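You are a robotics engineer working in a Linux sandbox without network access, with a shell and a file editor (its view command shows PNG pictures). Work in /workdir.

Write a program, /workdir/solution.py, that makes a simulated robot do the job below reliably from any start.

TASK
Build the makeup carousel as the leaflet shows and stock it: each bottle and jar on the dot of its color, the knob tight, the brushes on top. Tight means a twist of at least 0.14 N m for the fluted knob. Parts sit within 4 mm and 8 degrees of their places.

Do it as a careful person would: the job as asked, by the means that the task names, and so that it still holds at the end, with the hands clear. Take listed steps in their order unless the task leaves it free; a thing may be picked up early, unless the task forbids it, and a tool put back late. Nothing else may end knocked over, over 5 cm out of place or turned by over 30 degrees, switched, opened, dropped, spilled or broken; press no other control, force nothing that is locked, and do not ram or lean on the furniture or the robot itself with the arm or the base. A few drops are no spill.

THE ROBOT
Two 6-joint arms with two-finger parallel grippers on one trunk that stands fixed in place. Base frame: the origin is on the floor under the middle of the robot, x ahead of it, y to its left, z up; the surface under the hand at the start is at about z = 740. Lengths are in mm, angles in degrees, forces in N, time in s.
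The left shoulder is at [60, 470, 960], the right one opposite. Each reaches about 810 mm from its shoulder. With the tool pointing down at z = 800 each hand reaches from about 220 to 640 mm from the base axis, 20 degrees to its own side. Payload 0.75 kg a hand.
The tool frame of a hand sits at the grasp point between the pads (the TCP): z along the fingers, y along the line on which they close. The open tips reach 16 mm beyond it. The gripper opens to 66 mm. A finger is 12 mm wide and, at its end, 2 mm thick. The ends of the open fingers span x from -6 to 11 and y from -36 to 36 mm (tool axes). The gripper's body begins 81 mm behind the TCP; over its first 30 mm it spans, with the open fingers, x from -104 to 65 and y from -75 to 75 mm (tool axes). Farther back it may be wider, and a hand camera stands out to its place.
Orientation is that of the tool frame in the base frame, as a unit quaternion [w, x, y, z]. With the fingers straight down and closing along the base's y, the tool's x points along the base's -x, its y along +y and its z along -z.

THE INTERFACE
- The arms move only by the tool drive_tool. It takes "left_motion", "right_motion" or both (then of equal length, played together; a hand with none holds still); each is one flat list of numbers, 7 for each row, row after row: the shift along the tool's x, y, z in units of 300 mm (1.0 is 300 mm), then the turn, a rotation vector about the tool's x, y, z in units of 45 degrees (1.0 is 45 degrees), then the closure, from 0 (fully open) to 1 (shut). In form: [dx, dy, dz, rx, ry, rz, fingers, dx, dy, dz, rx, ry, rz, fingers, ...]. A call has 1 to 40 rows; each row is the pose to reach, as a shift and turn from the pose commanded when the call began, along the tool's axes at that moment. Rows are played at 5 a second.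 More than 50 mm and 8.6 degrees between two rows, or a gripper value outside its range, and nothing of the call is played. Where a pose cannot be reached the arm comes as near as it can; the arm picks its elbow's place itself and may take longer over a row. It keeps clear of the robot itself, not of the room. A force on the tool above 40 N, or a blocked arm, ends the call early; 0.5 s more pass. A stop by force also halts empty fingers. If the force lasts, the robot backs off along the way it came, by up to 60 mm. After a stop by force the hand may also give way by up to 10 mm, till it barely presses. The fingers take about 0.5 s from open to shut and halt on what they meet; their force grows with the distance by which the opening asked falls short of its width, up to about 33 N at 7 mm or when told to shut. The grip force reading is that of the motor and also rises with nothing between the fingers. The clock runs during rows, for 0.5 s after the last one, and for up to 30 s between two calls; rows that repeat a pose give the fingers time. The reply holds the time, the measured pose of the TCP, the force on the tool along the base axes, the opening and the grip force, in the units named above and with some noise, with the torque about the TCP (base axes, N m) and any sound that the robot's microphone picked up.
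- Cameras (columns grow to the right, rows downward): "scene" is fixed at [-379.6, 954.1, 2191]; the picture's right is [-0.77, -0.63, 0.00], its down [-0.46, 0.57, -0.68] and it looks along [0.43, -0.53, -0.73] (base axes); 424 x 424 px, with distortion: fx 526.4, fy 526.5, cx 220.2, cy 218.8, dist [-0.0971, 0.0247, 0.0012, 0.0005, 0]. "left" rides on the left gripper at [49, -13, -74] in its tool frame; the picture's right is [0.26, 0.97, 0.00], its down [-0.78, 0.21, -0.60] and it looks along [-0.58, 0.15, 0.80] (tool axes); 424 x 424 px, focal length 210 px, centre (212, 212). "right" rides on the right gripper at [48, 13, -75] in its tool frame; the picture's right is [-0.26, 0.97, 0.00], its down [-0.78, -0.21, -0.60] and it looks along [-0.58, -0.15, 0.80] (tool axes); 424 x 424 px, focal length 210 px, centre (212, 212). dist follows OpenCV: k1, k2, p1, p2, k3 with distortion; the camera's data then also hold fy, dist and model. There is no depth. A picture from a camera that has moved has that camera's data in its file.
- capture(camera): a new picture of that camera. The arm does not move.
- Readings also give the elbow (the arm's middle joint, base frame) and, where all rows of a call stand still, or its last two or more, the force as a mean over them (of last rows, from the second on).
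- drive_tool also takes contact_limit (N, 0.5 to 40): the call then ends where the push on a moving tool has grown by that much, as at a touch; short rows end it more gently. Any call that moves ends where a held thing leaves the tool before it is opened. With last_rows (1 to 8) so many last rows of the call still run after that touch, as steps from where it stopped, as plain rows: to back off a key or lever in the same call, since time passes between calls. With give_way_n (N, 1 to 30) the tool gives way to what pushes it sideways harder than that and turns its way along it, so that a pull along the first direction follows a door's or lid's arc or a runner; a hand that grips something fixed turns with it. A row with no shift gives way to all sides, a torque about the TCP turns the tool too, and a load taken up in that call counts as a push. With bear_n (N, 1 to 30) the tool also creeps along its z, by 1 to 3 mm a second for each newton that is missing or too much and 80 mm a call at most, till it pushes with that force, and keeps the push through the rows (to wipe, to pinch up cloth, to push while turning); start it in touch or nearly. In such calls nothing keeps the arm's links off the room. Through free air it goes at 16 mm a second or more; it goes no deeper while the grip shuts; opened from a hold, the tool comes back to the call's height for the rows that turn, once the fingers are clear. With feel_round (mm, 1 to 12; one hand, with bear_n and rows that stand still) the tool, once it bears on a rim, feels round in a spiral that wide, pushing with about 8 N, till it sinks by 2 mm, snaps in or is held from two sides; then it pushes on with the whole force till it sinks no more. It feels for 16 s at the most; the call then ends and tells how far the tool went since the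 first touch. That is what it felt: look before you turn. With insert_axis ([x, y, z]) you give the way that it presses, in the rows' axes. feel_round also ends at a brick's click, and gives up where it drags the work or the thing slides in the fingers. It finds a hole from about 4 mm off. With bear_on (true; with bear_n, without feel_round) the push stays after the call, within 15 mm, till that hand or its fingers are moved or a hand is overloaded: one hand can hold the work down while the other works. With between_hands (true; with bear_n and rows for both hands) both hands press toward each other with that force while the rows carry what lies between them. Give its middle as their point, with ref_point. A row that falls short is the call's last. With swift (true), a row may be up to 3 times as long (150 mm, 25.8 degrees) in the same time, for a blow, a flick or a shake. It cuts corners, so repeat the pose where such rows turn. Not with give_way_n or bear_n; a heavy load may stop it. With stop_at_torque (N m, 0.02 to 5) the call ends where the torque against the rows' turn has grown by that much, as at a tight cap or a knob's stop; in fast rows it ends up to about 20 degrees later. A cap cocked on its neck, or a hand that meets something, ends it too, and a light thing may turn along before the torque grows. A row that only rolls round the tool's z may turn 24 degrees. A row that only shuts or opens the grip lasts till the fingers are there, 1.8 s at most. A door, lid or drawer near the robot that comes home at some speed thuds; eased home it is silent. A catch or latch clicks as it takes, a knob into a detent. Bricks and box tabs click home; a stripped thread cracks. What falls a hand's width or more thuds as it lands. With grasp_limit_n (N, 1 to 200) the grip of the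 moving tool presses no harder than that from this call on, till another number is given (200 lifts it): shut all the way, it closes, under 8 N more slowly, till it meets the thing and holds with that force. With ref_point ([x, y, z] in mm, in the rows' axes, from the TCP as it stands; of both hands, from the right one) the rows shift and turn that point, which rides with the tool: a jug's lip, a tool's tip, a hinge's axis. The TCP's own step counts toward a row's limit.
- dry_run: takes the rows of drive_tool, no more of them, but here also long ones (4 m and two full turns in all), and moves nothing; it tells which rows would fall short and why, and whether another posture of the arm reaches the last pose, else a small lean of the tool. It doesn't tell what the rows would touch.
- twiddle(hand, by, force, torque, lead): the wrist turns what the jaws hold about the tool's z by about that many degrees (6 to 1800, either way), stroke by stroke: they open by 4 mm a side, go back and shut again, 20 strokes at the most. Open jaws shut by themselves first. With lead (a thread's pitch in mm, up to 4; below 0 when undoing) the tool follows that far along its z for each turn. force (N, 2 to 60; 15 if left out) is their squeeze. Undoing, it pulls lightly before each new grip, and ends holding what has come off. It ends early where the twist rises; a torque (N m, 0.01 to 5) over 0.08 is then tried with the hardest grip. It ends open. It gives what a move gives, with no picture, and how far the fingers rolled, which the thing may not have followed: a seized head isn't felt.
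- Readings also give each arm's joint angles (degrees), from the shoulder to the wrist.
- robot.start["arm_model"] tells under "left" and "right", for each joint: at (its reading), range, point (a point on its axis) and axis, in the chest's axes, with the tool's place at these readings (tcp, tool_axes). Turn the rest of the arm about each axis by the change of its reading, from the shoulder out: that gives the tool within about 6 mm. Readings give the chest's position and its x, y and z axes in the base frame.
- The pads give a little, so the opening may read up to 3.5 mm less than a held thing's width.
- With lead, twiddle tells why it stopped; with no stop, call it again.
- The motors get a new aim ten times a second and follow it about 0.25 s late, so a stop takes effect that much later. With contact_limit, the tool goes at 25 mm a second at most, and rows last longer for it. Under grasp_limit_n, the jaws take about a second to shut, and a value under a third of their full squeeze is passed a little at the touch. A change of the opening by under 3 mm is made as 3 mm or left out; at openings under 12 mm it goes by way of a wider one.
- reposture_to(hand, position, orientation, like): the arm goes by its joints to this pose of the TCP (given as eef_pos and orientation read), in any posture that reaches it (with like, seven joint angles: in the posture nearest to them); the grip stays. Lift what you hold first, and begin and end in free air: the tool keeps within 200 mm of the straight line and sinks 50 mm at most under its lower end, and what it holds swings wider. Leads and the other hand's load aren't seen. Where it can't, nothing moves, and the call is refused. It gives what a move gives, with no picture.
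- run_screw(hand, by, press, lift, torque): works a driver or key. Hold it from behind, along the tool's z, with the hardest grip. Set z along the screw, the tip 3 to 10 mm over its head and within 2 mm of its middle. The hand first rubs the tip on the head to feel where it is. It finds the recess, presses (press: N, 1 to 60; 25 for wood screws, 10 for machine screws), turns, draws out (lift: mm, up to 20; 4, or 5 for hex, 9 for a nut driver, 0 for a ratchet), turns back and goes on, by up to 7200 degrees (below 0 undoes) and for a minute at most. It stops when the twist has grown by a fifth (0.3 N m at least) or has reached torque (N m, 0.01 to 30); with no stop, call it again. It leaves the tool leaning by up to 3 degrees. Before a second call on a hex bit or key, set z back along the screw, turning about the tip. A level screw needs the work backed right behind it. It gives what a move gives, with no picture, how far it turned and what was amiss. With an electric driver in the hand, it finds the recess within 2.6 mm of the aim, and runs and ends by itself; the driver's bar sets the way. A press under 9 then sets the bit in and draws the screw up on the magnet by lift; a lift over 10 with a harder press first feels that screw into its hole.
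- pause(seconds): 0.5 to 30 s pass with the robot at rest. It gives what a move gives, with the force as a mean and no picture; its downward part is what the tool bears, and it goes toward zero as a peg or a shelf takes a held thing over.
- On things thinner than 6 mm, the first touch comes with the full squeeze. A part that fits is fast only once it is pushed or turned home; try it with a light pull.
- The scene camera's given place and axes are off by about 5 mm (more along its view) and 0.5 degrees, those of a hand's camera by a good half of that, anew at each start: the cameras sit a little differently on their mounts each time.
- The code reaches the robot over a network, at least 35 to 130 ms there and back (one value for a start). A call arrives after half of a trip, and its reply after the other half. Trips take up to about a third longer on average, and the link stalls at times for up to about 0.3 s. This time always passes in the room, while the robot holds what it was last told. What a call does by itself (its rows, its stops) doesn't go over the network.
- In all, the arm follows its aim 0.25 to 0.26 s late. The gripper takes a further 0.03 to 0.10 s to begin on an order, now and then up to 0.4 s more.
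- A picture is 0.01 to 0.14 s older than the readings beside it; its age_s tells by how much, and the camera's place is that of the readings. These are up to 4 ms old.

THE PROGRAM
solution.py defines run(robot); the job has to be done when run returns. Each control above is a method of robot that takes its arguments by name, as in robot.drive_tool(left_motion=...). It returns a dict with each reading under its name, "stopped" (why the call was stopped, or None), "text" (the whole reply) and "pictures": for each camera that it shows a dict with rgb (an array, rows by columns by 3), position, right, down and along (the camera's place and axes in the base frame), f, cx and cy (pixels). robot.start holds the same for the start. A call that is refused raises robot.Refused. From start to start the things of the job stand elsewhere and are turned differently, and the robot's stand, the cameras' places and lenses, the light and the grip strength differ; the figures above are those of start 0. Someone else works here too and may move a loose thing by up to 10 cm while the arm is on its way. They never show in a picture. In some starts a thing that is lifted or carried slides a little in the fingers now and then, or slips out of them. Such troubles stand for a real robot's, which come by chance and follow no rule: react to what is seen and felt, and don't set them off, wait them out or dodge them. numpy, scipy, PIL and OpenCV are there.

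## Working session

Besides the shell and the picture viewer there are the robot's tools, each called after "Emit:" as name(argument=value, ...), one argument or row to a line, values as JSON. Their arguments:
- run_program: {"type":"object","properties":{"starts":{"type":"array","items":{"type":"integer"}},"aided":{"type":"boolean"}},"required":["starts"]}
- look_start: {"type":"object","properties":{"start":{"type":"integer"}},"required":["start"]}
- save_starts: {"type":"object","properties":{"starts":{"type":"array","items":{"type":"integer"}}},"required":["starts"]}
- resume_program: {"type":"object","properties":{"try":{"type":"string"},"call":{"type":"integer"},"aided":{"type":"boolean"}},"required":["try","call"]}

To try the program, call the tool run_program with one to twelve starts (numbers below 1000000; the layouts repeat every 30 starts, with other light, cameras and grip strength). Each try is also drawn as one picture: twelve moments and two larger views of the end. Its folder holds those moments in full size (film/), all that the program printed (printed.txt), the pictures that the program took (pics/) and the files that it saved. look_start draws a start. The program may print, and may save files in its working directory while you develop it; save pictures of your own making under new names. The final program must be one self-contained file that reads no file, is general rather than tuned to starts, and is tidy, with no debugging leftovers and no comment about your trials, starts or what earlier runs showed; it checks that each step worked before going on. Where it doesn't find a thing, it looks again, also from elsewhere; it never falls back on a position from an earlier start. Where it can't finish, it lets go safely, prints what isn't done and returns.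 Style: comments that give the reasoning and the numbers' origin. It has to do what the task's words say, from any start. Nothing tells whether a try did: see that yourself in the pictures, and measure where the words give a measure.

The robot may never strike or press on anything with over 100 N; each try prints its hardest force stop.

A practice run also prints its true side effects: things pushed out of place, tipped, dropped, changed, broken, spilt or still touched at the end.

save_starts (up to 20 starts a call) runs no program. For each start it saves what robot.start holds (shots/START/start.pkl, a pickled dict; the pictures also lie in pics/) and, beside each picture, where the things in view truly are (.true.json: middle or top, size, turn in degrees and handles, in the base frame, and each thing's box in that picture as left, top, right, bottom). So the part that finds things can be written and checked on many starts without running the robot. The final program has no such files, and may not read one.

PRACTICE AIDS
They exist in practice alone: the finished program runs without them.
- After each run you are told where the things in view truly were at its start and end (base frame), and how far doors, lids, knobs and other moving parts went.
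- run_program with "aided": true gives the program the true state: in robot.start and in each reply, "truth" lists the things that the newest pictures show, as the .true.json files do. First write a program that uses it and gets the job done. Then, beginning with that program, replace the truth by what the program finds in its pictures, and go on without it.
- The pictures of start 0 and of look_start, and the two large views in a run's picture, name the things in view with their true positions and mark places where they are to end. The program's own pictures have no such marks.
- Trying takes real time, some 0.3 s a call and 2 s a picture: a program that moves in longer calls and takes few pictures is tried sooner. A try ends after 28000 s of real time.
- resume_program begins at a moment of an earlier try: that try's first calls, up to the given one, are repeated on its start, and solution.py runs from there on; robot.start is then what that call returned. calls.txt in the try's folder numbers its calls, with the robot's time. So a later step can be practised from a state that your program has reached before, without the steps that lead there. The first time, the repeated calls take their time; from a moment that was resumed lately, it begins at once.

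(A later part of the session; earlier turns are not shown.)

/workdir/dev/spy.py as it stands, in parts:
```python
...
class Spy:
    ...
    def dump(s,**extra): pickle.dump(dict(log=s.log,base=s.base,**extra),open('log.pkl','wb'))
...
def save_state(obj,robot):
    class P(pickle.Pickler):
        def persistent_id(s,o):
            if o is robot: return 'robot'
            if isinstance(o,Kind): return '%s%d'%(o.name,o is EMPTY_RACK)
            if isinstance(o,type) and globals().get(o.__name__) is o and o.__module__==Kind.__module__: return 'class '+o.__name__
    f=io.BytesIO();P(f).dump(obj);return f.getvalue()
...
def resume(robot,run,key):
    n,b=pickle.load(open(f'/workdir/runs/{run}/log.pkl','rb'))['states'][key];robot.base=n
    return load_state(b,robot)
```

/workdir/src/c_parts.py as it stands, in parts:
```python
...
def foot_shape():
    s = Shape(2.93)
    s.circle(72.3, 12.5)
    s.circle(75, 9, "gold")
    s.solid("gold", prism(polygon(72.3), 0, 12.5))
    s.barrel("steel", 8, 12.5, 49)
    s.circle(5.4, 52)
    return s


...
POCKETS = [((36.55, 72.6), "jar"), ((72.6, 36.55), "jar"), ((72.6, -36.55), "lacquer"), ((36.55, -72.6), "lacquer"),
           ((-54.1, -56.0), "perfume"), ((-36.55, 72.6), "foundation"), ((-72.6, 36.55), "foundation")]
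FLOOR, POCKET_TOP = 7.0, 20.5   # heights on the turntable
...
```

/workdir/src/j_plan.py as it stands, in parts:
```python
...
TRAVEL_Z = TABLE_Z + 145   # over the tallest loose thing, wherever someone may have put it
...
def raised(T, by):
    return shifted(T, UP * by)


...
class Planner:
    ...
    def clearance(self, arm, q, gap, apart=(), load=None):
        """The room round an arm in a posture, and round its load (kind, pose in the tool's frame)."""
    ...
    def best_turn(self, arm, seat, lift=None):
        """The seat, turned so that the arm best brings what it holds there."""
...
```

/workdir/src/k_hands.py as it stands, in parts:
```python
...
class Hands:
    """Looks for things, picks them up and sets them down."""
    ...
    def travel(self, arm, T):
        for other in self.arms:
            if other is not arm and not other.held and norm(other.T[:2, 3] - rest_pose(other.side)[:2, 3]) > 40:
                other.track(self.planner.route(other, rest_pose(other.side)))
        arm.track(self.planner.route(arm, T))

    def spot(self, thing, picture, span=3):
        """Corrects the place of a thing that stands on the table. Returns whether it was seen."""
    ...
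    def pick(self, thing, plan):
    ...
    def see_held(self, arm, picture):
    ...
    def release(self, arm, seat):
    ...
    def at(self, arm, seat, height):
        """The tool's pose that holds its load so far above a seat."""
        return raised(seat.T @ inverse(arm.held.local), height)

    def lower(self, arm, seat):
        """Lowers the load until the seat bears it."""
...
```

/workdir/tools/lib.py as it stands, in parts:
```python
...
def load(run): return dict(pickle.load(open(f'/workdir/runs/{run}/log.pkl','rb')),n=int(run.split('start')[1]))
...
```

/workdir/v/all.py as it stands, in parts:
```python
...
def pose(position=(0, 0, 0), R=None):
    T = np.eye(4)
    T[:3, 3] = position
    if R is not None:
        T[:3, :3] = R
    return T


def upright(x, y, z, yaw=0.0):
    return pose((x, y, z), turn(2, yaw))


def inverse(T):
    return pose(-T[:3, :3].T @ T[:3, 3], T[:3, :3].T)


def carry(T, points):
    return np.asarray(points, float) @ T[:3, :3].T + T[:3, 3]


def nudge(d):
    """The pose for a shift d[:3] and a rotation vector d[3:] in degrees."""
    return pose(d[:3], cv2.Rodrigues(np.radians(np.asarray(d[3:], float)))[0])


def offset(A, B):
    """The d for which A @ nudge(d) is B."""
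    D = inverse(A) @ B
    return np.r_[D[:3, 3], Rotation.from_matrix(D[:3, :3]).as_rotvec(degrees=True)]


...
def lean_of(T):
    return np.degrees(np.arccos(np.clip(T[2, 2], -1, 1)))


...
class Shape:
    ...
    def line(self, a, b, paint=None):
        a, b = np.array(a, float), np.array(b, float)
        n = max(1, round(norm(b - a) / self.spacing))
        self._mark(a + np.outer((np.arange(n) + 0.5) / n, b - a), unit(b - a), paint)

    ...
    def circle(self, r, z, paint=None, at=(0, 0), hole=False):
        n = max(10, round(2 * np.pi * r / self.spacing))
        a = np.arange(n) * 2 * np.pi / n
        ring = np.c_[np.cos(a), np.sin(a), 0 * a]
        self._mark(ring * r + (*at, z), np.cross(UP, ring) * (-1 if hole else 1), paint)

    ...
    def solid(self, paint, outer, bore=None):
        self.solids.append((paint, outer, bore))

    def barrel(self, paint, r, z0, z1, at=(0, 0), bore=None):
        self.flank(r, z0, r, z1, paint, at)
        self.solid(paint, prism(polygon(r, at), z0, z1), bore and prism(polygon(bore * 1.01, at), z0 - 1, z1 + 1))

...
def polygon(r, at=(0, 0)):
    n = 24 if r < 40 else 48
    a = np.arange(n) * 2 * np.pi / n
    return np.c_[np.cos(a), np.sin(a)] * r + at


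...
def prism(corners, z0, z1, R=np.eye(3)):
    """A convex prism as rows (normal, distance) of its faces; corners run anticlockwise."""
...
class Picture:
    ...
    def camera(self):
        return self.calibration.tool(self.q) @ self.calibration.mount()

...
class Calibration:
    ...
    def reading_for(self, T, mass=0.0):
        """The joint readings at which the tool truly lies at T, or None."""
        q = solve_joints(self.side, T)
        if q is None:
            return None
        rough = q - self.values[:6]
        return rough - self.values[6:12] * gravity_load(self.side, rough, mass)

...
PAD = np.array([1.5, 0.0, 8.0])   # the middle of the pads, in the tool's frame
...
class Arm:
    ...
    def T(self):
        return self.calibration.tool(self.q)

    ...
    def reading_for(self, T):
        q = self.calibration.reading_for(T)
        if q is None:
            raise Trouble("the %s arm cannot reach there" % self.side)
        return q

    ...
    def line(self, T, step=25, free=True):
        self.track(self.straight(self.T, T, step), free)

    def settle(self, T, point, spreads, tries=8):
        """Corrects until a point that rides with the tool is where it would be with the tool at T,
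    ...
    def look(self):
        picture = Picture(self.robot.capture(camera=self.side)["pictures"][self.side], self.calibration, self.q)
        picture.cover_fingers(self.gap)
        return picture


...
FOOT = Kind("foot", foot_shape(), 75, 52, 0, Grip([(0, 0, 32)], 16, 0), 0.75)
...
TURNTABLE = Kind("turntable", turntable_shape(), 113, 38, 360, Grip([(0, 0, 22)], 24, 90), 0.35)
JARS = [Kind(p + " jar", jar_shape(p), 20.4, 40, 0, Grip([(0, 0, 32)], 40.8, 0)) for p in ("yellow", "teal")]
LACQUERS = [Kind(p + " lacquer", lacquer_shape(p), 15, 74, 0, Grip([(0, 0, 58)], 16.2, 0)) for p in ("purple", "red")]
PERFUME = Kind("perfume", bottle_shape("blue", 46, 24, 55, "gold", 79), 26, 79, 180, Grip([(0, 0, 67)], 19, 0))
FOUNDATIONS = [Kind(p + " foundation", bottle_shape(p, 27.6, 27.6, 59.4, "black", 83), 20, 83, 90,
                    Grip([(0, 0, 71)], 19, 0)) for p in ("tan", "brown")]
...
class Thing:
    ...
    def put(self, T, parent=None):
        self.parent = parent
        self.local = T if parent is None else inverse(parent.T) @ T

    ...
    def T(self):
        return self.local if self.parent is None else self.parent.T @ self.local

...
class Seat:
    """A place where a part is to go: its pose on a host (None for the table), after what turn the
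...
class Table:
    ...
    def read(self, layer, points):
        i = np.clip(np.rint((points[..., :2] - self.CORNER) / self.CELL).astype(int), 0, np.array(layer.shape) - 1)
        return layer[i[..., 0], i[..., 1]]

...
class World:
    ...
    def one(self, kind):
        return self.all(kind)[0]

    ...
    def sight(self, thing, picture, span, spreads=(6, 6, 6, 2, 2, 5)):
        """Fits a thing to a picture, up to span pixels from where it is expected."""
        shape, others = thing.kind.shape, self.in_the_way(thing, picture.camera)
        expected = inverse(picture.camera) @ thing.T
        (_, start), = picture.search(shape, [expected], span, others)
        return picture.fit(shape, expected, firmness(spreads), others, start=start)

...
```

```bash
cd /workdir && cat src/j_plan.py src/k_hands.py; cat dev/spy.py dev/e4.py tools/lib.py tools/build.py
```

```text
# ------------------------------------------------------------------------------- planning

TRAVEL_Z = TABLE_Z + 145   # over the tallest loose thing, wherever someone may have put it
TILTS = (0, 10, 20, 28, 36, -12, -24)

# A way to move a thing: the arm, the tool's pose in the thing's frame, how far the fingers open
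# to take it, and the seat.
Plan = collections.namedtuple("Plan", "cost arm grasp opening seat")


def leaning(position, yaw, tilt):
    """A tool that points down, and tilt degrees toward yaw. Its camera is on the opposite side."""
    return pose(position, turn(2, yaw) @ turn(1, -tilt) @ POINTING_DOWN)


def turns(period):
    return range(0, 360, period or 15)


def moved_balls(T, balls):
    return np.c_[carry(T, balls[:, :3]), balls[:, 3]]


def raised(T, by):
    return shifted(T, UP * by)


def within_reach(side, T):
    """The pose T, drawn toward the shoulder as far as the arm needs."""
    wrist = T[:3, 3] - T[:3, 2] * HAND - SHOULDER[side]
    excess = norm(wrist[:2]) - np.sqrt(max(590 ** 2 - wrist[2] ** 2, 0))
    return shifted(T, -max(excess, 0) * unit(wrist * (1, 1, 0)))


class Planner:
    """Chooses grasps and ways that the arms can reach and that touch nothing."""

    def __init__(self, world, arms):
        self.world, self.arms = world, arms

    def clearance(self, arm, q, gap, apart=(), load=None):
        """The room round an arm in a posture, and round its load (kind, pose in the tool's frame)."""
        balls = arm.balls(q, gap)
        # The fingertips may come close to the table top; the rest of the hand may not.
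        body = balls[balls[:, 3] > 0]
        least = min((body[:, 2] - body[:, 3]).min() - TABLE_Z, balls[:, 2].min() - TABLE_Z + 10)
        if load:
            balls = np.vstack([balls, moved_balls(arm.calibration.tool(q) @ load[1], load[0].balls)])
        for other in self.arms:
            if other is not arm:
                theirs = other.balls(other.q, other.gap)
                apart_by = np.linalg.norm(balls[:, None, :3] - theirs[:, :3], axis=-1) - balls[:, 3:] - theirs[:, 3]
                least = min(least, apart_by.min() - 10)
        return min(least, self.world.clearance(balls, apart))

    def posture_cost(self, arm, T, lift):
        """How awkward it is for an arm to come straight down to T from lift mm above."""
        return sum(strain(arm.calibration.reading_for(raised(T, by))) for by in (0, lift))

    def crowding(self, arm, T, gap, apart):
        """How close the hand comes to other things on its way down to T, as a cost."""
        room = min(self.clearance(arm, arm.reading_for(raised(T, by)), gap, apart) for by in (3, 22, 45))
        return np.inf if room < 2.5 else 3 * max(0, 1 - room / 14) ** 2

    def lift_over(self, seat):
        return max(TRAVEL_Z - seat.T[2, 3], seat.entry + 20)

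    def plan(self, thing, seats, arms=None, lift=None):
        """The cheapest way to take a thing to one of the seats, or None. With lift, the thing
        only rises so far."""
        grip, options = thing.kind.grip, []
        opening = min(OPEN, grip.width + (13 if thing.kind is DIVIDER else 22))
        known = {}

        def cached(function, arm, T, *more):
            key = (function, arm, *np.round(T[:3].ravel(), 2), more[0])
            if key not in known:
                known[key] = function(arm, T, *more)
            return known[key]

        for arm, point, yaw, tilt in itertools.product(arms or self.arms, grip.points, turns(grip.period), TILTS):
            grasp = leaning(point, yaw, tilt) @ pose(-PAD)
            T = thing.T @ grasp
            # A tool that leans backward hides the seat from its camera.
            cost = (tilt / (40 if tilt > 0 else 18)) ** 2
            cost += self.posture_cost(arm, T, lift or max(TRAVEL_Z - thing.T[2, 3], 25))
            if cost < np.inf:
                for seat in seats:
                    for end in (seat.T @ upright(0, 0, 0, by) @ grasp for by in turns(seat.period)):
                        total = cost + 1.5 * cached(self.posture_cost, arm, end, lift or self.lift_over(seat))
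                        if total < np.inf:
                            options.append((Plan(total, arm, grasp, opening, seat), T, end))
        best = None
        for plan, T, end in sorted(options, key=lambda option: option[0].cost):
            if best and plan.cost >= best.cost:
                break
            cost = plan.cost + cached(self.crowding, plan.arm, T, opening, [thing])
            if cost < (best.cost if best else np.inf):
                cost += cached(self.crowding, plan.arm, end, grip.width + 9, [thing])
                if cost < (best.cost if best else np.inf):
                    best = plan._replace(cost=cost)
        return best

    def best_turn(self, arm, seat, lift=None):
        """The seat, turned so that the arm best brings what it holds there."""
        thing, offers = arm.held, []
        for by in turns(seat.period):
            turned = Seat(seat.host, seat.local @ upright(0, 0, 0, by), seat.period, seat.entry)
            T = turned.T @ inverse(thing.local)
            cost = 1.5 * self.posture_cost(arm, T, lift or self.lift_over(seat))
            if cost < np.inf:
                offers.append((cost + self.crowding(arm, T, thing.kind.grip.width + 9, [thing]), turned))
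        cost, turned = min(offers, key=lambda offer: offer[0], default=(np.inf, None))
        return turned if cost < np.inf else None

    def route(self, arm, goal):
        """Readings that take an arm, with what it holds, up, over everything and down to a pose."""
        load = arm.held and (arm.held.kind, arm.held.local)
        lowest = hand_balls(arm.side, round(arm.gap))
        lowest = np.vstack([lowest, moved_balls(load[1], load[0].balls)]) if load else lowest

        def room(q):
            return self.clearance(arm, q, arm.gap, [arm.held], load)

        def over(T, height):
            balls = moved_balls(T, lowest)
            return within_reach(arm.side, raised(T, max(0, height - (balls[:, 2] - balls[:, 3]).min())))

        offers = []
        for height in TRAVEL_Z + np.array([0, 30, 60, 95, 130]):
            a, b = over(arm.T, height), over(goal, height)
            across = swing(arm.reading_for(a), arm.reading_for(b))
            readings = across
            if norm(offset(arm.T, a)) > 4:
                readings = arm.straight(arm.T, a, 30) + readings
            if norm(offset(b, goal)) > 0.1:
                readings = readings + arm.straight(b, goal, 30)
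            between = [(p + q) / 2 for p, q in zip(across, across[1:])]
            offers.append((min(room(q) for q in across + between), readings))
            if offers[-1][0] > 14:
                break
        least, readings = max(offers, key=lambda offer: offer[0])
        if least < 4:
            raise Trouble("no free way for the %s arm" % arm.side)
        return readings

    def free_spots(self, thing, keep_clear=()):
        """Spots on the bare table, each with the room between the thing there and anything else.
        keep_clear lists further (spot, radius)."""
        spots = np.mgrid[220:660:15.0, -640:640:15.0].reshape(2, -1).T
        others = [(t.spot, t.kind.radius) for t in self.world.loose() if t is not thing]
        room = np.min([np.linalg.norm(spots - at, axis=1) - radius for at, radius in [*others, *keep_clear]], 0)
        room = np.minimum(room, self.world.table.room(spots) + 15) - thing.kind.radius
        return spots[room > 28], room[room > 28]

    def parking(self, thing, keep_clear, arms):
        """Seats on the table, the best first, from which all the arms named can take a thing."""
        spots, room = self.free_spots(thing, keep_clear)
        costs = np.maximum(0, 1 - room / 70) * 3 + np.linalg.norm(spots - thing.spot, axis=1) / 400
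        reach = np.array([np.linalg.norm(spots - SHOULDER[arm.side][:2], axis=1) for arm in arms])
        costs += (np.maximum(0, reach - 540) ** 2 + np.maximum(0, 280 - reach) ** 2).sum(0) / 60 ** 2
        seats = []
        for spot in spots[np.argsort(costs)]:
            if all(norm(spot - seat.T[:2, 3]) > 40 for seat in seats) and len(seats) < 8:
                seats.append(Seat(None, upright(*spot, TABLE_Z)))
        return seats

    def site(self):
        """Where to build: a spot that both arms reach well and that few things have to leave.
        Returns it, the discs that are to stay clear, and the things that stand in them."""
        foot, offers = self.world.one(FOOT), []
        for spot in [foot.spot, *np.mgrid[310:480:10.0, -160:100:10.0].reshape(2, -1).T]:
            left, right = (norm(spot - SHOULDER[side][:2]) for side in ("left", "right"))
            # The right arm sets most parts and needs to point straight down over the middle.
            cost = (max(0, right - 520) / 22) ** 2 + (max(0, left - 580) / 35) ** 2
            if spot[0] < 310 or cost > 25 or self.world.table.room(spot) < FOOT.radius - 5:
                continue
            lane = np.linspace(foot.spot, spot, 12)
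            blockers = []
            for t in self.world.loose():
                beside_lane = np.linalg.norm(lane - t.spot, axis=1).min() - t.kind.radius - FOOT.radius
                beside_rim = norm(spot - t.spot) - t.kind.radius - TURNTABLE.radius
                # The ring and the turntable are gone by the time the carousel is wide. The knob
                # and the brushes are taken from beside it when it is tall.
                needed = -np.inf if t.kind in (RING, TURNTABLE) else 45 if t.kind in (KNOB, BRUSH) else 22
                if t is not foot and (beside_lane < 8 + t.kind.height / 8 or beside_rim < needed):
                    blockers.append(t)
                    cost += {EMPTY_RACK: np.inf, TURNTABLE: 6, DECK: 3}.get(t.kind, 1)
            discs = [(at, FOOT.radius) for at in lane] + [(spot, TURNTABLE.radius + 25)]
            offers.append((cost + norm(spot - foot.spot) / 300, spot, discs, blockers))
        cost, *choice = min(offers, key=lambda offer: offer[0], default=(np.inf,))
        if cost == np.inf:
            raise Trouble("no room for the carousel within reach of both arms")
        return choice


# ------------------------------------------------------------------------------ handling

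def rest_pose(side):
    return leaning((300, -470 * MIRROR[side], 1080), 0, 0)


# The right hand's views for the survey (x, y, z, yaw, tilt), mirrored for the left one. They
# cover the table between them, and differ in every joint, which the calibration needs.
VIEWS = ((260, -440, 1030, 15, -10), (420, -480, 1090, 105, -20), (480, -500, 1090, 90, -10),
         (400, -500, 1040, -30, 0), (360, -380, 1060, 15, -20), (340, -260, 1030, 15, -20),
         (460, -180, 1060, -60, -10), (360, -60, 1000, 60, -10), (260, -100, 1030, 30, -10))


class Hands:
    """Looks for things, picks them up and sets them down."""

    def __init__(self, robot):
        self.world = World()
        self.arms = [Arm(robot, "left"), Arm(robot, "right")]
        self.planner = Planner(self.world, self.arms)

    def tour(self, arm):
        """Pictures of an arm's half of the table, taken from high above anything on it."""
        s, pictures = MIRROR[arm.side], []
        for x, y, z, yaw, tilt in VIEWS:
            arm.track(swing(arm.q, arm.reading_for(leaning((x, y * s, z), yaw * s, tilt))))
            pictures.append(arm.look())
        arm.track(swing(arm.q, arm.reading_for(rest_pose(arm.side))))
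        return pictures

    def survey(self):
        """Calibrates both arms and finds the kit. Returns the pictures."""
        for arm in self.arms:
            arm.track(swing(arm.q, arm.reading_for(rest_pose(arm.side))))
        tours = [self.tour(arm) for arm in self.arms]
        own_fingers = [finger_sighting(tour, OPEN) for tour in tours]
        adjust(own_fingers, {})
        pictures = tours[0] + tours[1]
        for p in pictures:
            p.cover_fingers(OPEN)
        sightings, places = colour_sightings(pictures)
        adjust(own_fingers + sightings, places)
        missing = self.world.search(KIT, pictures)
        if missing:
            raise Trouble("not found: " + ", ".join(kind.name for kind in missing))
        self.world.refine(pictures, own_fingers)
        self.world.table = Table(pictures, self.world.things)
        self.world.unpack_rack()
        return pictures

    def travel(self, arm, T):
        for other in self.arms:
            if other is not arm and not other.held and norm(other.T[:2, 3] - rest_pose(other.side)[:2, 3]) > 40:
                other.track(self.planner.route(other, rest_pose(other.side)))
        arm.track(self.planner.route(arm, T))

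    def spot(self, thing, picture, span=3):
        """Corrects the place of a thing that stands on the table. Returns whether it was seen."""
        fit = self.world.sight(thing, picture, span, (6, 6, 0.15, 0.1, 0.1, 4))
        T = picture.camera @ fit.T
        self.log("spot", thing.name, T[:3, 3] - thing.T[:3, 3], round(fit.match, 2), round(fit.visible, 2))
        if fit.match > 0.55:
            thing.put(upright(*T[:2, 3], thing.T[2, 3], yaw_of(T)), thing.parent)
        return fit.match > 0.55

    def pick(self, thing, plan):
        arm, grip = plan.arm, thing.kind.grip
        depth = thing.kind.height - grip.points[0][2] + 9   # of the fingertips under its top
        self.travel(arm, raised(thing.T @ plan.grasp, max(depth + 50, TRAVEL_Z - (thing.T @ plan.grasp)[2, 3] + 17)))
        if arm.gap < OPEN - 3:
            arm.open_to(OPEN)
        self.spot(thing, arm.look(), 8)
        arm.line(raised(thing.T @ plan.grasp, depth + 12))
        self.spot(thing, arm.look(), 5)
        if plan.opening < OPEN - 3:
            arm.open_to(plan.opening)
        T = thing.T @ plan.grasp
        arm.line(raised(T, depth + 3), 8)
        arm.line(T, 8)
        arm.settle(T, PAD, (1.2, 1.2, 1.3, 2, 2, 2), 4)
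        arm.closure = 1.0
        arm.play([arm.aim] * 2)
        self.log("grip", arm.gap, offset(T, arm.T))
        if abs(arm.gap - grip.width + 1) > 3:
            raise Trouble("missed the " + thing.name)
        # The fingers have centred it between them, and squared it up if it has flat sides.
        in_hand = inverse(arm.T) @ thing.T
        point = carry(inverse(nudge(np.zeros(6))) @ plan.grasp, PAD)
        miss = carry(in_hand, point) - PAD
        in_hand = pose(miss * (1, 0, 1)) @ inverse(plan.grasp)
        thing.parent, thing.local, thing.seat, arm.held = arm, in_hand, None, thing

    def see_held(self, arm, picture):
        thing = arm.held
        back = inverse(arm.calibration.mount())
        expected = back @ thing.local
        about = inverse(thing.local) @ pose(PAD)
        fits = [picture.fit(thing.kind.shape, expected, firmness(s, about), reaches=(6, 4, 3, 2, 1.5, 1.5))
                for s in ((0.7, 0.4, 0.2, 0.5, 1.5, 1.5), (5, 2, 5, 2, 8, 5))]
        for f in fits:
            self.log("held", offset(expected @ about, f.T @ about), round(f.match, 2), round(f.visible, 2))
        fit = fits[fits[1].match > fits[0].match + 0.1]
        if fit.match > 0.5:
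            thing.local = inverse(back) @ fit.T
        return fit.match > 0.5

    def release(self, arm, seat):
        thing = arm.held
        T = thing.T
        arm.open_to(thing.kind.grip.width + 9)
        arm.held = None
        if seat.host is None:
            thing.put(upright(*T[:2, 3], TABLE_Z, yaw_of(T)))
        else:
            thing.put(seat.T, seat.host)
            thing.seat = seat
        arm.line(raised(arm.T, thing.kind.height - thing.kind.grip.points[0][2] + 30), 12)

    def at(self, arm, seat, height):
        """The tool's pose that holds its load so far above a seat."""
        return raised(seat.T @ inverse(arm.held.local), height)

    def lower(self, arm, seat):
        """Lowers the load until the seat bears it."""
        for depth in (2, 4, 7):
            arm.line(self.at(arm, seat, -depth), 6, free=False)
            height = arm.held.T[2, 3] - seat.T[2, 3]
            self.log("lowered", depth, round(height, 1), arm.reply[arm.side + "_force"])
            if height < 0.7:
                break
        return height

    def set_down(self, arm, seat):
        seat = self.planner.best_turn(arm, seat)
        self.travel(arm, self.at(arm, seat, 25))
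        self.see_held(arm, arm.look())
        arm.line(self.at(arm, seat, 6), 10)
        self.lower(arm, seat)
        self.release(arm, seat)

    def stow(self, thing, keep_clear, arms):
        for seat in self.planner.parking(thing, keep_clear, arms):
            plan = self.planner.plan(thing, [seat])
            if plan:
                self.pick(thing, plan)
                self.set_down(plan.arm, seat)
                return
        raise Trouble("no place to put the " + thing.name)

    def move_foot(self, spot):
        foot, seat = self.world.one(FOOT), Seat(None, upright(*spot, TABLE_Z))
        plan = self.planner.plan(foot, [seat], lift=20)
        arm = plan.arm
        self.pick(foot, plan)
        seat = self.planner.best_turn(arm, seat, lift=20)
        arm.line(raised(arm.T, 22), 6, free=False)
        self.log("lifted", foot.T[:3, 3], arm.aim - arm.q)
        arm.line(self.at(arm, seat, 18), 15)
        self.log("carried", foot.T[:3, 3], arm.aim - arm.q)
        self.lower(arm, seat)
        self.release(arm, seat)
        self.spot(foot, arm.look(), 6)
import pickle, time, io, os, sys
np.set_printoptions(linewidth=200,suppress=True,precision=2)
class Spy:
    def __init__(s,robot):
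        s._r=robot;s.start=robot.start;s.Refused=robot.Refused;s.log=[('start',{},robot.start)];s.base=0
    def __getattr__(s,name):
        f=getattr(s._r,name)
        def call(**kw):
            r=f(**kw);s.log.append((name,kw,r));return r
        return call
    @property
    def n(s): return s.base+len(s.log)-1
    def dump(s,**extra): pickle.dump(dict(log=s.log,base=s.base,**extra),open('log.pkl','wb'))
def _kinds():
    return {('%s%d'%(k.name,k is EMPTY_RACK)):k for k in KIT+[DIVIDER,EMPTY_RACK]}
def save_state(obj,robot):
    class P(pickle.Pickler):
        def persistent_id(s,o):
            if o is robot: return 'robot'
            if isinstance(o,Kind): return '%s%d'%(o.name,o is EMPTY_RACK)
            if isinstance(o,type) and globals().get(o.__name__) is o and o.__module__==Kind.__module__: return 'class '+o.__name__
    f=io.BytesIO();P(f).dump(obj);return f.getvalue()
def load_state(b,robot):
    class U(pickle.Unpickler):
        def persistent_load(s,k): return robot if k=='robot' else globals()[k[6:]] if k.startswith('class ') else _kinds()[k]
    return U(io.BytesIO(b)).load()
def resume(robot,run,key):
    n,b=pickle.load(open(f'/workdir/runs/{run}/log.pkl','rb'))['states'][key];robot.base=n
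    return load_state(b,robot)
def run(robot):
    robot=Spy(robot);Hands.log=lambda s,*a:print(robot.n,*a);h=Hands(robot);states={};t0=time.time()
    def mark(k): states[k]=(robot.n,save_state(h,robot));print('MARK',k,robot.n,round(time.time()-t0))
    try:
        h=resume(robot,'016_start7','foot');w=h.world;foot=w.one(FOOT)
        def fit(thing,seat,host):
            plan=h.planner.plan(thing,[seat]);arm=plan.arm;print(thing.name,arm.side,round(plan.cost,2),lean_of(plan.grasp).round())
            h.pick(thing,plan);seat=h.planner.best_turn(arm,seat);at=lambda by:raised(seat.T@inverse(thing.local),by)
            h.travel(arm,at(seat.entry+25));p=arm.look();h.see_held(arm,p);h.spot(host,p,4)
            tip=thing.local[:3,3];e=lambda:(thing.T[:3,3]-seat.T[:3,3])
            for i in range(12):
                arm.line(at(seat.entry+4),8);arm.settle(at(seat.entry+4),tip,(.8,.8,2,1.5,1.5,2),3);a=e()
                arm.line(at(seat.entry-5),4,free=False);print(' peck',a,e(),arm.reply[arm.side+'_force'])
                if e()[2]<seat.entry-2.5: break
            h.lower(arm,seat)
            h.release(arm,seat);p=arm.look();print(' after',offset(seat.T,p.camera@w.sight(thing,p,2).T));mark(thing.name)
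        ring=w.one(RING);tt=w.one(TURNTABLE)
        fit(ring,Seat(foot,upright(0,0,12.5),0,39.5),foot)
        fit(tt,Seat(foot,upright(0,0,24.5),0,27.5),foot)
        for k,i in((JARS[0],0),(JARS[1],1),(LACQUERS[0],2),(LACQUERS[1],3),(PERFUME,4),(FOUNDATIONS[0],5)):
            fit(w.one(k),Seat(tt,upright(*POCKETS[i][0],FLOOR),k.period,13.5),tt)
    finally: robot.dump(states=states)
import sys,pickle,glob,time,json
sys.path.insert(0,'/workdir/tools')
from mont import mont
exec(compile(''.join(open(f).read() for f in sorted(glob.glob('/workdir/src/*.py'))),'/workdir/v/all.py','exec'))
open('/workdir/v/all.py','w').write(''.join(open(f).read() for f in sorted(glob.glob('/workdir/src/*.py'))))
np.set_printoptions(linewidth=200,suppress=True,precision=2)
def draw(p,items,size=620,box=None,gamma=.8):
    px=np.vstack([p.outline(m[s],T)[0] for sh,T in items for m,s in [p.visible(sh,T)]]+[np.zeros((0,2))])
    if box is None: c=(px.min(0)+px.max(0))/2;r=(px.max(0)-px.min(0)).max()/2+8
    else: c=np.array(box[:2],float);r=box[2]
    z=size/2/r;M=np.array([[z,0,size/2-z*c[0]],[0,z,size/2-z*c[1]]])
    im=cv2.warpAffine((255*(p.rgb[...,::-1]/255)**gamma).astype('u1'),M,(size,size),flags=cv2.INTER_CUBIC)
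    for q in px: cv2.circle(im,tuple(np.rint((q*z+M[:,2])*16).astype(int)),14,(0,0,255),-1,cv2.LINE_AA,4)
    return im
def survey_pictures(L):
    cal={s:Calibration(s) for s in SHOULDER};P=[];S0=[]
    for side in cal:
        S=[s for s in L["shots"] if s[0]==side];d=dict(S[0][3]["pictures"][side]);d["rgb"]=np.mean([s[3]["pictures"][side]["rgb"] for s in S],0)
        f=Picture(d,None,None).fit(fingers_shape(S[0][2]),inverse(camera_mount(side)),firmness(Calibration.SPREAD[12:]),reaches=(24,16,10,6,4,3,2,1.5,1.5))
        S0.append(Sighting(cal[side],S[0][1],None,f))
    adjust(S0,{})
    for side,q,gap,r in L["shots"]:
        p=Picture(r["pictures"][side],cal[side],q);p.cover_fingers(gap);P.append(p)
    return cal,P,S0
def load(run): return dict(pickle.load(open(f'/workdir/runs/{run}/log.pkl','rb')),n=int(run.split('start')[1]))
def truth(L):
    out={}
    for n,kw,r in L['log']:
        for t in r.get('truth') or []: out[(t['name'],*t['centre'])]=t
    return list(out.values())
exec(open('/workdir/dev/spy.py').read())
def state(run,key): return load_state(load(run)['states'][key][1],None)
def shots(run,h=None):
    """{call number: Picture} with the calibration of the run's last state"""
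    L=load(run);h=h or load_state(list(L['states'].values())[-1][1],None);cal={a.side:a.calibration for a in h.arms};out={};last=L['log'][0][2]
    for i,(n,kw,r) in enumerate(L['log']):
        if n=='capture':
            s=kw['camera'];p=Picture(r['pictures'][s],cal[s],read_joints(s,last));p.gap=last[s+'_finger_gap'];p.cover_fingers(p.gap);out[i+L['base']]=p
        elif 'time' in r and 'left_eef_pos' in r: last=r
    return out
def bgr(p): return p.rgb[...,::-1].astype('u1').copy()
import sys,glob
src=''.join(open(f).read() for f in sorted(glob.glob('/workdir/src/*.py')))
for f in sys.argv[1:]: src+='\n\n'+open('/workdir/dev/spy.py').read()+'\n\n'+open(f'/workdir/dev/{f}.py').read()
open('/workdir/solution.py','w').write(src);compile(src,'solution.py','exec');print(len(src.splitlines()),'lines')
```

View /workdir/start0/pics/000_scene.png

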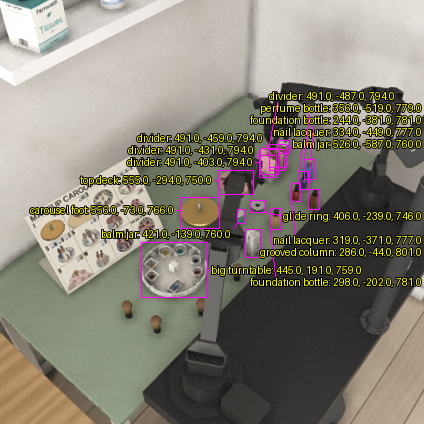

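```bash
cd /workdir && ls runs runs/017_start7 runs/017_start7/film v pics | head -120; cat runs/017_start7/printed.txt; cat dev/e3.py; python3 - <<'E'
import json
for t in json.load(open('/workdir/shots/7/pics/000_scene.true.json')) if False else []: print(t)
E
ls shots/7 shots/7/pics
```

```text
pics:

runs:
002_start1
004_start0
005_start16
006_start16
007_start16
008_start16
008_start18
009_start16
009_start5
010_start0
010_start1
010_start17
010_start2
010_start3
010_start8
011_start13
011_start14
011_start20
011_start21
011_start22
011_start29
011_start3
011_start4
012_start7
013_start7
014_start7
015_start7
016_start7
017_start7

runs/017_start7:
calls.txt
film
film.png
log.pkl
pics
printed.txt
solution.py

runs/017_start7/film:
00_0s.png
01_24s.png
02_44s.png
03_60s.png
04_81s.png
05_118s.png
06_144s.png
07_171s.png
08_209s.png
09_233s.png
10_280s.png
11_321s.png

v:
a.png
all.py
b.png
o1
o2
reg.pkl
sight.pkl
glide ring left 3.58 144.0
111 spot glide ring [ 0.45 -1.62  0.  ] 1.0 0.25
113 spot glide ring [ 0.01 -0.41  0.14] 0.81 0.77
120 grip 53.2 [-1.1   0.39 -1.18 -0.14 -0.09 -0.13]
123 held [-0.3   0.06 -0.24 -0.02 -0.41  0.1 ] 0.72 0.62
123 held [ 0.19  0.01 -1.48 -0.05  0.23  0.2 ] 0.79 0.61
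123 spot foot [-5.28 -3.59  0.27] 0.55 0.38
 peck [ 0.78  0.04 43.81] [ 0.79 -1.56 37.69] [-7.3, 9.3, 6.0]
 peck [ 0.47 -0.95 43.52] [-0.9   0.28 35.84] [1.4, -1.4, 3.0]
134 lowered 2 1.6 [-9.7, 15.0, 7.8]
135 lowered 4 1.8 [0.2, 6.0, 11.3]
136 lowered 7 1.8 [1.9, 3.9, 14.5]
 after [ 0.74  1.97  1.55 -1.21 -0.14  0.94]
MARK glide ring 139 48
turntable left 0.37 170.0
142 spot turntable [-0.35 -0.21 -0.7 ] 0.92 0.72
144 spot turntable [ 0.37 -0.24 -0.73] 0.88 0.48
151 grip 23.5 [-0.47  0.96 -0.02 -0.13 -0.16  0.42]
154 held [ 0.24  0.01  0.66  0.15  0.27 -0.38] 0.79 0.24
154 held [ 0.18  0.    0.92  0.03  0.2  -0.39] 0.8 0.24
154 spot foot [0. 0. 0.] 0.0 0.0
 peck [ 1.73  1.31 33.1 ] [ 2.71  0.84 22.69] [0.7, -0.7, 4.1]
160 lowered 2 11.7 [-5.6, 11.3, 17.2]
161 lowered 4 11.2 [-4.9, 10.9, 19.1]
162 lowered 7 10.0 [-5.5, 11.9, 17.9]
 after [-3.29  0.68  0.71 -0.06 -0.02 -0.97]
MARK turntable 165 90
Traceback (most recent call last):
  File "solution.py", line 1680, in run
    fit(w.one(k),Seat(tt,upright(*POCKETS[i][0],FLOOR),k.period,13.5),tt)
    ~~~^^^^^^^^^^^^^^^^^^^^^^^^^^^^^^^^^^^^^^^^^^^^^^^^^^^^^^^^^^^^^^^^^^
  File "solution.py", line 1666, in fit
    plan=h.planner.plan(thing,[seat]);arm=plan.arm;print(thing.name,arm.side,round(plan.cost,2),lean_of(plan.grasp).round())
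                                          ^^^^^^^^
AttributeError: 'NoneType' object has no attribute 'arm'
def run(robot):
    robot=Spy(robot);Hands.log=lambda s,*a:print(robot.n,*a);h=Hands(robot);states={};t0=time.time()
    def mark(k): states[k]=(robot.n,save_state(h,robot));print('MARK',k,robot.n,round(time.time()-t0))
    try:
        h.survey();mark('survey');w=h.world;foot=w.one(FOOT)
        spot,discs,bl=h.planner.site()
        for t in bl: print('stow',t.name);h.stow(t,discs,h.arms[1:] if t.spot[1]<50 else h.arms[:1])
        h.move_foot(spot);mark('foot')
        def fit(thing,seat,host):
            plan=h.planner.plan(thing,[seat]);arm=plan.arm;print(thing.name,arm.side,round(plan.cost,2),lean_of(plan.grasp).round())
            h.pick(thing,plan);seat=h.planner.best_turn(arm,seat);at=lambda by:raised(seat.T@inverse(thing.local),by)
            h.travel(arm,at(seat.entry+25));p=arm.look();h.see_held(arm,p);h.spot(host,p,4)
            tip=thing.local[:3,3];e=lambda:(thing.T[:3,3]-seat.T[:3,3])
            for i in range(12):
                arm.line(at(seat.entry+4),8);arm.settle(at(seat.entry+4),tip,(.8,.8,2,1.5,1.5,2),3);a=e()
                arm.line(at(seat.entry-5),4,free=False);print(' peck',a,e(),arm.reply[arm.side+'_force'])
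                if e()[2]<seat.entry-2.5: break
            h.lower(arm,seat)
            h.release(arm,seat);p=arm.look();print(' after',offset(seat.T,p.camera@w.sight(thing,p,2).T));mark(thing.name)
        ring=w.one(RING);tt=w.one(TURNTABLE)
        fit(ring,Seat(foot,upright(0,0,12.5),0,39.5),foot)
        fit(tt,Seat(foot,upright(0,0,24.5),0,27.5),foot)
        for k,i in((JARS[0],0),(JARS[1],1),(LACQUERS[0],2),(LACQUERS[1],3),(PERFUME,4),(FOUNDATIONS[0],5)):
            fit(w.one(k),Seat(tt,upright(*POCKETS[i][0],FLOOR),k.period,13.5),tt)
    finally: robot.dump(states=states)
shots/7:
pics
start.pkl

shots/7/pics:
000_left.json
000_left.png
000_left.true.json
000_right.json
000_right.png
000_right.true.json
000_scene.json
000_scene.png
000_scene.true.json
```

```bash
cd /workdir && python3 - <<'E'
import re
p='src/j_plan.py';s=open(p).read()
s=s.replace('''    def clearance(self, arm, q, gap, apart=(), load=None):
        """The room round an arm in a posture, and round its load (kind, pose in the tool's frame)."""''','''    def clearance(self, arm, q, gap, apart=(), load=None):
        """The room round an arm in a posture, and round its load (kind, pose in the tool's frame).
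        apart lists the things and arms that don't count."""''')
s=s.replace("            if other is not arm:\n                theirs","            if other is not arm and other not in apart:\n                theirs")
s=s.replace("room = min(self.clearance(arm, arm.reading_for(raised(T, by)), gap, apart) for by in (3, 22, 45))","room = min(self.clearance(arm, arm.reading_for(raised(T, by)), gap, [*apart, *self.arms]) for by in (3, 22, 45))")
open(p,'w').write(s)
p='src/c_parts.py';s=open(p).read()
s=s.replace('''    s.circle(72.3, 12.5)
    s.circle(75, 9, "gold")
    s.solid("gold", prism(polygon(72.3), 0, 12.5))
    s.barrel("steel", 8, 12.5, 49)''','''    s.circle(72.3, 13)
    s.circle(75, 9, "gold")
    s.solid("gold", prism(polygon(72.3), 0, 13))
    s.barrel("steel", 8, 13, 49)''')
open(p,'w').write(s)
p='src/k_hands.py';s=open(p).read()
s=s.replace("point = carry(inverse(nudge(np.zeros(6))) @ plan.grasp, PAD)","point = carry(plan.grasp, PAD)")
s=s.replace('''        self.travel(arm, raised(thing.T @ plan.grasp, max(depth + 50, TRAVEL_Z - (thing.T @ plan.grasp)[2, 3] + 17)))
''','''        T = thing.T @ plan.grasp
        back = max(depth + 50, TRAVEL_Z - T[2, 3] + 17) / -T[2, 2]
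        self.travel(arm, T @ pose((0, 0, -back)))
''')
open(p,'w').write(s)
E
cat > dev/e5.py <<'E'
def run(robot):
    robot=Spy(robot);Hands.log=lambda s,*a:print(robot.n,*a);h=Hands(robot);states={};t0=time.time()
    def mark(k): states[k]=(robot.n,save_state(h,robot));print('MARK',k,robot.n,round(time.time()-t0))
    try:
        h=resume(robot,'017_start7','turntable');w=h.world;foot=w.one(FOOT)
        tt=w.one(TURNTABLE);tt.put(upright(328,-33,766,-151),foot)
        def fit(thing,seat,host):
            plan=h.planner.plan(thing,[seat]);arm=plan.arm;print(thing.name,arm.side,round(plan.cost,2),180-lean_of(plan.grasp).round())
            h.pick(thing,plan);seat=h.planner.best_turn(arm,seat);at=lambda by:raised(seat.T@inverse(thing.local),by)
            h.travel(arm,at(seat.entry+25));p=arm.look();h.see_held(arm,p);h.spot(host,p,4)
            tip=thing.local[:3,3];e=lambda:offset(pose(seat.T[:3,3],seat.T[:3,:3]),thing.T)
            mark('over '+thing.name)
            for i in range(8):
                arm.line(at(seat.entry+3),8);arm.settle(at(seat.entry+3),tip,(.8,.8,2,1.5,1.5,2),3);a=e()
                arm.line(at(seat.entry-5),4,free=False);print(robot.n,' peck',a,e(),arm.reply[arm.side+'_force'])
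                p=arm.look();h.see_held(arm,p);h.spot(host,p,2);print('   seen',e())
                if e()[2]<seat.entry-2.5: break
            h.lower(arm,seat)
            h.release(arm,seat);p=arm.look();h.spot(host,p,3);print(' after',offset(seat.T,p.camera@w.sight(thing,p,2).T));mark(thing.name)
        for k,i in((JARS[0],0),(JARS[1],1),(LACQUERS[0],2),(LACQUERS[1],3),(PERFUME,4),(FOUNDATIONS[0],5),(FOUNDATIONS[1],6)):
            fit(w.one(k),Seat(tt,upright(*POCKETS[i][0],FLOOR),k.period,13.5),tt)
    finally: robot.dump(states=states)
E
python3 tools/build.py e5
```

```text
1684 lines
```

Emit:
resume_program(
  try="017_start7",
  call=165,
  aided=true,
)

```text
start 7: the program ran to its end; ended at 637 s after 192 calls; force stops 0; side effects: none; picture: runs/018_start7/film.png
truly, at the start (base frame, mm): carousel foot middle [425.0, 47.0, 766.0], turned -71.0 degrees; glide ring middle [399.0, -121.0, 746.0], turned -58.0 degrees; big turntable middle [465.0, 392.0, 759.0], turned -164.0 degrees; nail lacquer middle [244.0, -393.0, 777.0], turned 179.0 degrees; nail lacquer middle [373.0, -419.0, 777.0], turned 89.0 degrees; balm jar middle [278.0, -216.0, 760.0], turned -48.0 degrees; balm jar middle [277.0, -53.0, 760.0], turned -126.0 degrees; foundation bottle middle [467.0, -453.0, 781.0], turned -69.0 degrees; foundation bottle middle [572.0, 151.0, 781.0], turned -144.0 degrees; perfume bottle middle [398.0, -243.0, 779.0], turned 176.0 degrees; grooved column middle [254.0, 163.0, 801.0], turned 26.0 degrees; divider middle [468.0, -303.0, 794.0], turned -3.0 degrees; divider middle [467.0, -331.0, 794.0], turned 177.0 degrees; divider middle [465.0, -359.0, 794.0], turned -3.0 degrees; divider middle [464.0, -387.0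, 794.0], turned 177.0 degrees; top deck middle [569.0, -159.0, 750.0], turned -7.0 degrees
truly, at the end (base frame, mm): big turntable middle [328.0, -32.0, 785.0], turned -149.0 degrees; nail lacquer middle [260.0, 10.0, 808.0], turned 26.0 degrees; nail lacquer middle [247.0, -40.0, 808.0], turned 20.0 degrees; balm jar middle [286.0, -101.0, 791.0], turned -80.0 degrees; balm jar middle [334.0, -113.0, 791.0], turned 166.0 degrees; foundation bottle middle [398.0, -76.0, 812.0], turned -148.0 degrees; foundation bottle middle [409.0, -25.0, 812.0], turned -150.0 degrees; perfume bottle middle [344.0, 43.0, 810.0], turned -148.0 degrees; grooved column middle [254.0, 163.0, 801.0], turned 26.0 degrees; divider middle [468.0, -303.0, 794.0], turned -3.0 degrees; divider middle [467.0, -331.0, 794.0], turned 177.0 degrees; divider middle [465.0, -359.0, 794.0], turned -3.0 degrees; divider middle [464.0, -387.0, 794.0], turned 177.0 degrees; top deck middle [569.0, -159.0, 750.0], turned -7.0 degrees; kabuki brush middle [489.0, 201.0, 775.0], turned 165.0 degrees; kabuki brush middle [389.0, 199.0, 775.0], turned -54.0 degrees
69]
289 lowered 2 -1.6 [-0.1, 0.7, 2.0]
292 spot turntable [ 0.25  0.22 -0.21] 0.85 0.34
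 after [-1.7   1.36 -3.79  0.25  0.65 -0.99]
MARK perfume 292 208
tan foundation right 0.0 0.0
296 spot tan foundation [ 0.42  0.62 -0.02] 0.85 0.77
298 spot tan foundation [ 0.38  0.47 -0.03] 0.83 0.64
302 grip 17.8 [ 0.45  0.17  0.02 -0.21 -0.12  0.08]
306 held [ 0.16  0.02  0.05  0.7  -0.32 -0.12] 0.8 0.41
306 held [-0.39 -0.21  0.84  1.32 -0.53  4.06] 0.79 0.41
306 spot turntable [ 0.46 -0.04 -0.32] 0.63 0.3
MARK over tan foundation 306 230
311  peck [ 0.75 -0.06 17.35  0.11 -0.38 -0.18] [ 1.32 -0.64  7.88 -0.25 -0.31 -0.17] [-0.1, -0.7, 2.7]
312 held [-0.03  0.11  0.07 -0.02  0.31  0.23] 0.93 0.41
312 held [-0.4   0.02  0.73  0.02  0.53  0.84] 0.88 0.41
312 spot turntable [-0.55  0.6  -0.1 ] 0.51 0.24
   seen [ 0.96 -0.5   7.81 -0.23 -0.   -0.4 ]
313 lowered 2 -1.4 [0.3, 0.6, 2.9]
316 spot turntable [ 0.09  0.29 -0.29] 0.58 0.32
 after [ 1.76  0.65 -0.4   0.23 -0.06 -0.32]
MARK tan foundation 316 244
brown foundation left 0.39 20.0
322 spot brown foundation [ 0.38 -0.9  -0.07] 0.89 0.74
324 spot brown foundation [-0.18  0.06 -0.12] 0.84 0.62
332 grip 17.8 [-2.28  0.46 -0.06 -0.29  0.04 -0.28]
335 held [-0.38  0.02 -0.03  0.4   0.16 -0.86] 0.88 0.45
335 held [-0.3   0.01 -0.28  0.7   0.08 -0.56] 0.84 0.45
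335 spot turntable [ 0.41 -1.28 -0.31] 0.76 0.23
MARK over brown foundation 335 268
340  peck [ 1.49  0.07 16.21 -0.06 -0.27  0.03] [ 0.82 -0.55 11.63 -0.49 -0.13 -0.26] [-4.0, 4.8, 5.1]
341 held [ 0.01 -0.02 -0.1  -0.04  0.05 -0.18] 0.89 0.45
341 held [ 0.28 -0.18 -0.82  0.41 -0.61  0.67] 0.91 0.45
341 spot turntable [-0.6   0.68  0.03] 0.64 0.21
   seen [ 1.57 -0.09 11.72 -0.44 -0.11  0.89]
346  peck [ 1.88 -1.08 17.74 -0.76 -0.15  1.2 ] [-0.46 -1.02 12.06 -0.1  -0.08 -0.17] [-6.5, 13.1, 0.7]
347 held [ 0.07  0.04 -0.04  0.25  0.56  0.41] 0.91 0.45
347 held [ 0.15  0.01 -0.28  0.46  0.48  0.7 ] 0.89 0.45
347 spot turntable [ 0.12 -0.24  0.01] 0.58 0.22
   seen [-0.42  0.17 12.09  0.47  0.01 -0.52]
352  peck [-1.01 -0.4  16.25 -0.06 -0.26  0.02] [ 0.15  1.51  5.99  0.2  -0.02 -0.03] [-7.5, 9.1, -0.1]
353 held [-0.02  0.08 -0.09  0.1  -1.06  0.07] 0.91 0.45
353 held [ 0.24  0.05 -0.72 -0.28 -1.27 -0.25] 0.9 0.45
353 spot turntable [ 0.31 -0.51 -0.3 ] 0.68 0.21
   seen [-0.75 -0.89  6.06 -0.86  0.06 -1.49]
354 lowered 2 -0.6 [-8.2, 10.0, 0.1]
357 spot turntable [-0.15  0.1  -0.31] 0.68 0.25
 after [-0.23  0.05 -2.16  0.15  0.17 -1.17]
MARK brown foundation 357 303
```

```bash
cd /workdir && grep -v -e held runs/018_start7/printed.txt | cut -c1-170 | head -90
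```

```text
yellow jar right 0.15 10.0
171 spot yellow jar [-0.18  0.55 -0.04] 0.87 0.67
173 spot yellow jar [ 0.06 -0.17 -0.05] 0.85 0.66
178 grip 39.7 [-0.22 -0.44 -0.   -0.03 -0.18  0.05]
183 spot turntable [ 0.57  1.22 -0.8 ] 0.79 0.32
MARK over yellow jar 183 38
188  peck [ 1.64  2.   15.87  0.49 -0.78  0.09] [ 1.22 -0.55  7.75 -0.05 -0.43  0.29] [-0.7, -0.3, 2.8]
189 spot turntable [ 0.48 -0.08 -0.79] 0.74 0.23
   seen [ 1.08 -0.67  7.77 -0.09 -0.53  0.52]
190 lowered 2 -3.6 [2.2, 3.0, 3.2]
193 spot turntable [-0.51 -0.01 -0.82] 0.74 0.33
 after [-0.38  0.21 -2.69 -0.    0.03 -0.04]
MARK yellow jar 193 54
teal jar right 0.14 0.0
197 spot teal jar [ 0.42  0.89 -0.02] 0.7 0.61
199 spot teal jar [-0.09  0.25 -0.07] 0.77 0.63
207 grip 39.4 [ 0.13 -0.42 -0.98  0.75  0.14 -0.08]
210 spot turntable [-0.08  0.5  -1.1 ] 0.77 0.46
MARK over teal jar 210 79
215  peck [ 1.23  0.12 16.22 -0.1  -0.36  0.49] [-0.56 -0.5   8.61 -0.17 -0.35 -0.09] [1.1, 1.7, 2.3]
216 spot turntable [-0.4   0.05 -0.75] 0.71 0.37
   seen [-1.2  -0.66  8.54 -0.78  0.66 -0.23]
217 lowered 2 -1.5 [1.0, 0.5, 3.5]
220 spot turntable [ 0.3  -0.4  -0.92] 0.71 0.5
 after [-0.54  0.37 -3.79  0.42  1.86 -0.1 ]
MARK teal jar 220 93
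purple lacquer right 0.0 0.0
224 spot purple lacquer [ 0.58  0.24 -0.02] 0.94 0.77
226 spot purple lacquer [-0.43  0.07 -0.02] 0.91 0.77
231 grip 15.9 [-1.44  0.13 -0.66  0.1  -0.62 -0.32]
235 spot turntable [ 0.22 -0.14 -0.34] 0.69 0.28
MARK over purple lacquer 235 117
238  peck [ 0.46 -0.06 16.58  0.53 -0.63  0.58] [-0.24  1.41  8.5   0.4  -0.19  0.3 ] [0.7, 0.8, 3.0]
239 spot turntable [ 0.41  0.35 -0.23] 0.59 0.22
   seen [-0.21  0.87  8.51  0.19 -0.24  0.02]
240 lowered 2 -2.0 [0.9, 0.6, 3.1]
243 spot turntable [-0.36 -0.61 -0.5 ] 0.68 0.36
 after [ 0.47  0.5  -5.44  0.23  1.02  0.12]
MARK purple lacquer 243 129
red lacquer right 0.3 10.0
249 spot red lacquer [-0.17  0.96 -0.02] 0.87 0.79
251 spot red lacquer [ 0.27  0.12 -0.  ] 0.92 0.77
255 grip 15.9 [ 0.41 -0.45 -0.46  0.15  0.08  0.1 ]
260 spot turntable [ 0.01 -0.08 -0.86] 0.77 0.43
MARK over red lacquer 260 161
265  peck [ 0.01  1.54 17.57  0.41  0.28  0.26] [ 2.21  1.64  5.71  0.64 -0.29 -0.03] [-0.6, -1.0, 3.1]
266 spot turntable [-0.14  0.8  -0.57] 0.6 0.4
   seen [ 1.87  1.45  5.65  0.14 -0.65 -0.92]
267 lowered 2 -3.4 [1.0, 3.8, 3.9]
270 spot turntable [ 0.01 -0.26 -0.68] 0.7 0.48
 after [-0.81  1.16 -4.88 -0.42 -0.08 -0.01]
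MARK red lacquer 270 174
perfume right 0.37 20.0
274 spot perfume [ 1.15  0.74 -0.05] 0.82 0.74
276 spot perfume [ 0.36  0.13 -0.03] 0.79 0.74
281 grip 17.8 [ 0.42  0.06 -0.58 -0.03  0.61  0.66]
284 spot turntable [-0.6  -0.78 -0.42] 0.82 0.33
MARK over perfume 284 194
287  peck [ 0.31  0.33 16.25  0.05 -0.31 -0.47] [-0.76  0.81  8.82  0.13  0.1  -0.16] [0.3, -0.8, 2.5]
288 spot turntable [-0.72 -0.24 -0.14] 0.77 0.27
   seen [-2.    1.4   8.8   0.04  0.04 -0.69]
289 lowered 2 -1.6 [-0.1, 0.7, 2.0]
292 spot turntable [ 0.25  0.22 -0.21] 0.85 0.34
 after [-1.7   1.36 -3.79  0.25  0.65 -0.99]
MARK perfume 292 208
tan foundation right 0.0 0.0
296 spot tan foundation [ 0.42  0.62 -0.02] 0.85 0.77
298 spot tan foundation [ 0.38  0.47 -0.03] 0.83 0.64
302 grip 17.8 [ 0.45  0.17  0.02 -0.21 -0.12  0.08]
306 spot turntable [ 0.46 -0.04 -0.32] 0.63 0.3
MARK over tan foundation 306 230
311  peck [ 0.75 -0.06 17.35  0.11 -0.38 -0.18] [ 1.32 -0.64  7.88 -0.25 -0.31 -0.17] [-0.1, -0.7, 2.7]
312 spot turntable [-0.55  0.6  -0.1 ] 0.51 0.24
   seen [ 0.96 -0.5   7.81 -0.23 -0.   -0.4 ]
313 lowered 2 -1.4 [0.3, 0.6, 2.9]
316 spot turntable [ 0.09  0.29 -0.29] 0.58 0.32
 after [ 1.76  0.65 -0.4   0.23 -0.06 -0.32]
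MARK tan foundation 316 244
brown foundation left 0.39 20.0
322 spot brown foundation [ 0.38 -0.9  -0.07] 0.89 0.74
324 spot brown foundation [-0.18  0.06 -0.12] 0.84 0.62
332 grip 17.8 [-2.28  0.46 -0.06 -0.29  0.04 -0.28]
335 spot turntable [ 0.41 -1.28 -0.31] 0.76 0.23
MARK over brown foundation 335 268
340  peck [ 1.49  0.07 16.21 -0.06 -0.27  0.03] [ 0.82 -0.55 11.63 -0.49 -0.13 -0.26] [-4.0, 4.8, 5.1]
341 spot turntable [-0.6   0.68  0.03] 0.64 0.21
   seen [ 1.57 -0.09 11.72 -0.44 -0.11  0.89]
346  peck [ 1.88 -1.08 17.74 -0.76 -0.15  1.2 ] [-0.46 -1.02 12.06 -0.1  -0.08 -0.17] [-6.5, 13.1, 0.7]
347 spot turntable [ 0.12 -0.24  0.01] 0.58 0.22
   seen [-0.42  0.17 12.09  0.47  0.01 -0.52]
```

View /workdir/runs/018_start7/film.png

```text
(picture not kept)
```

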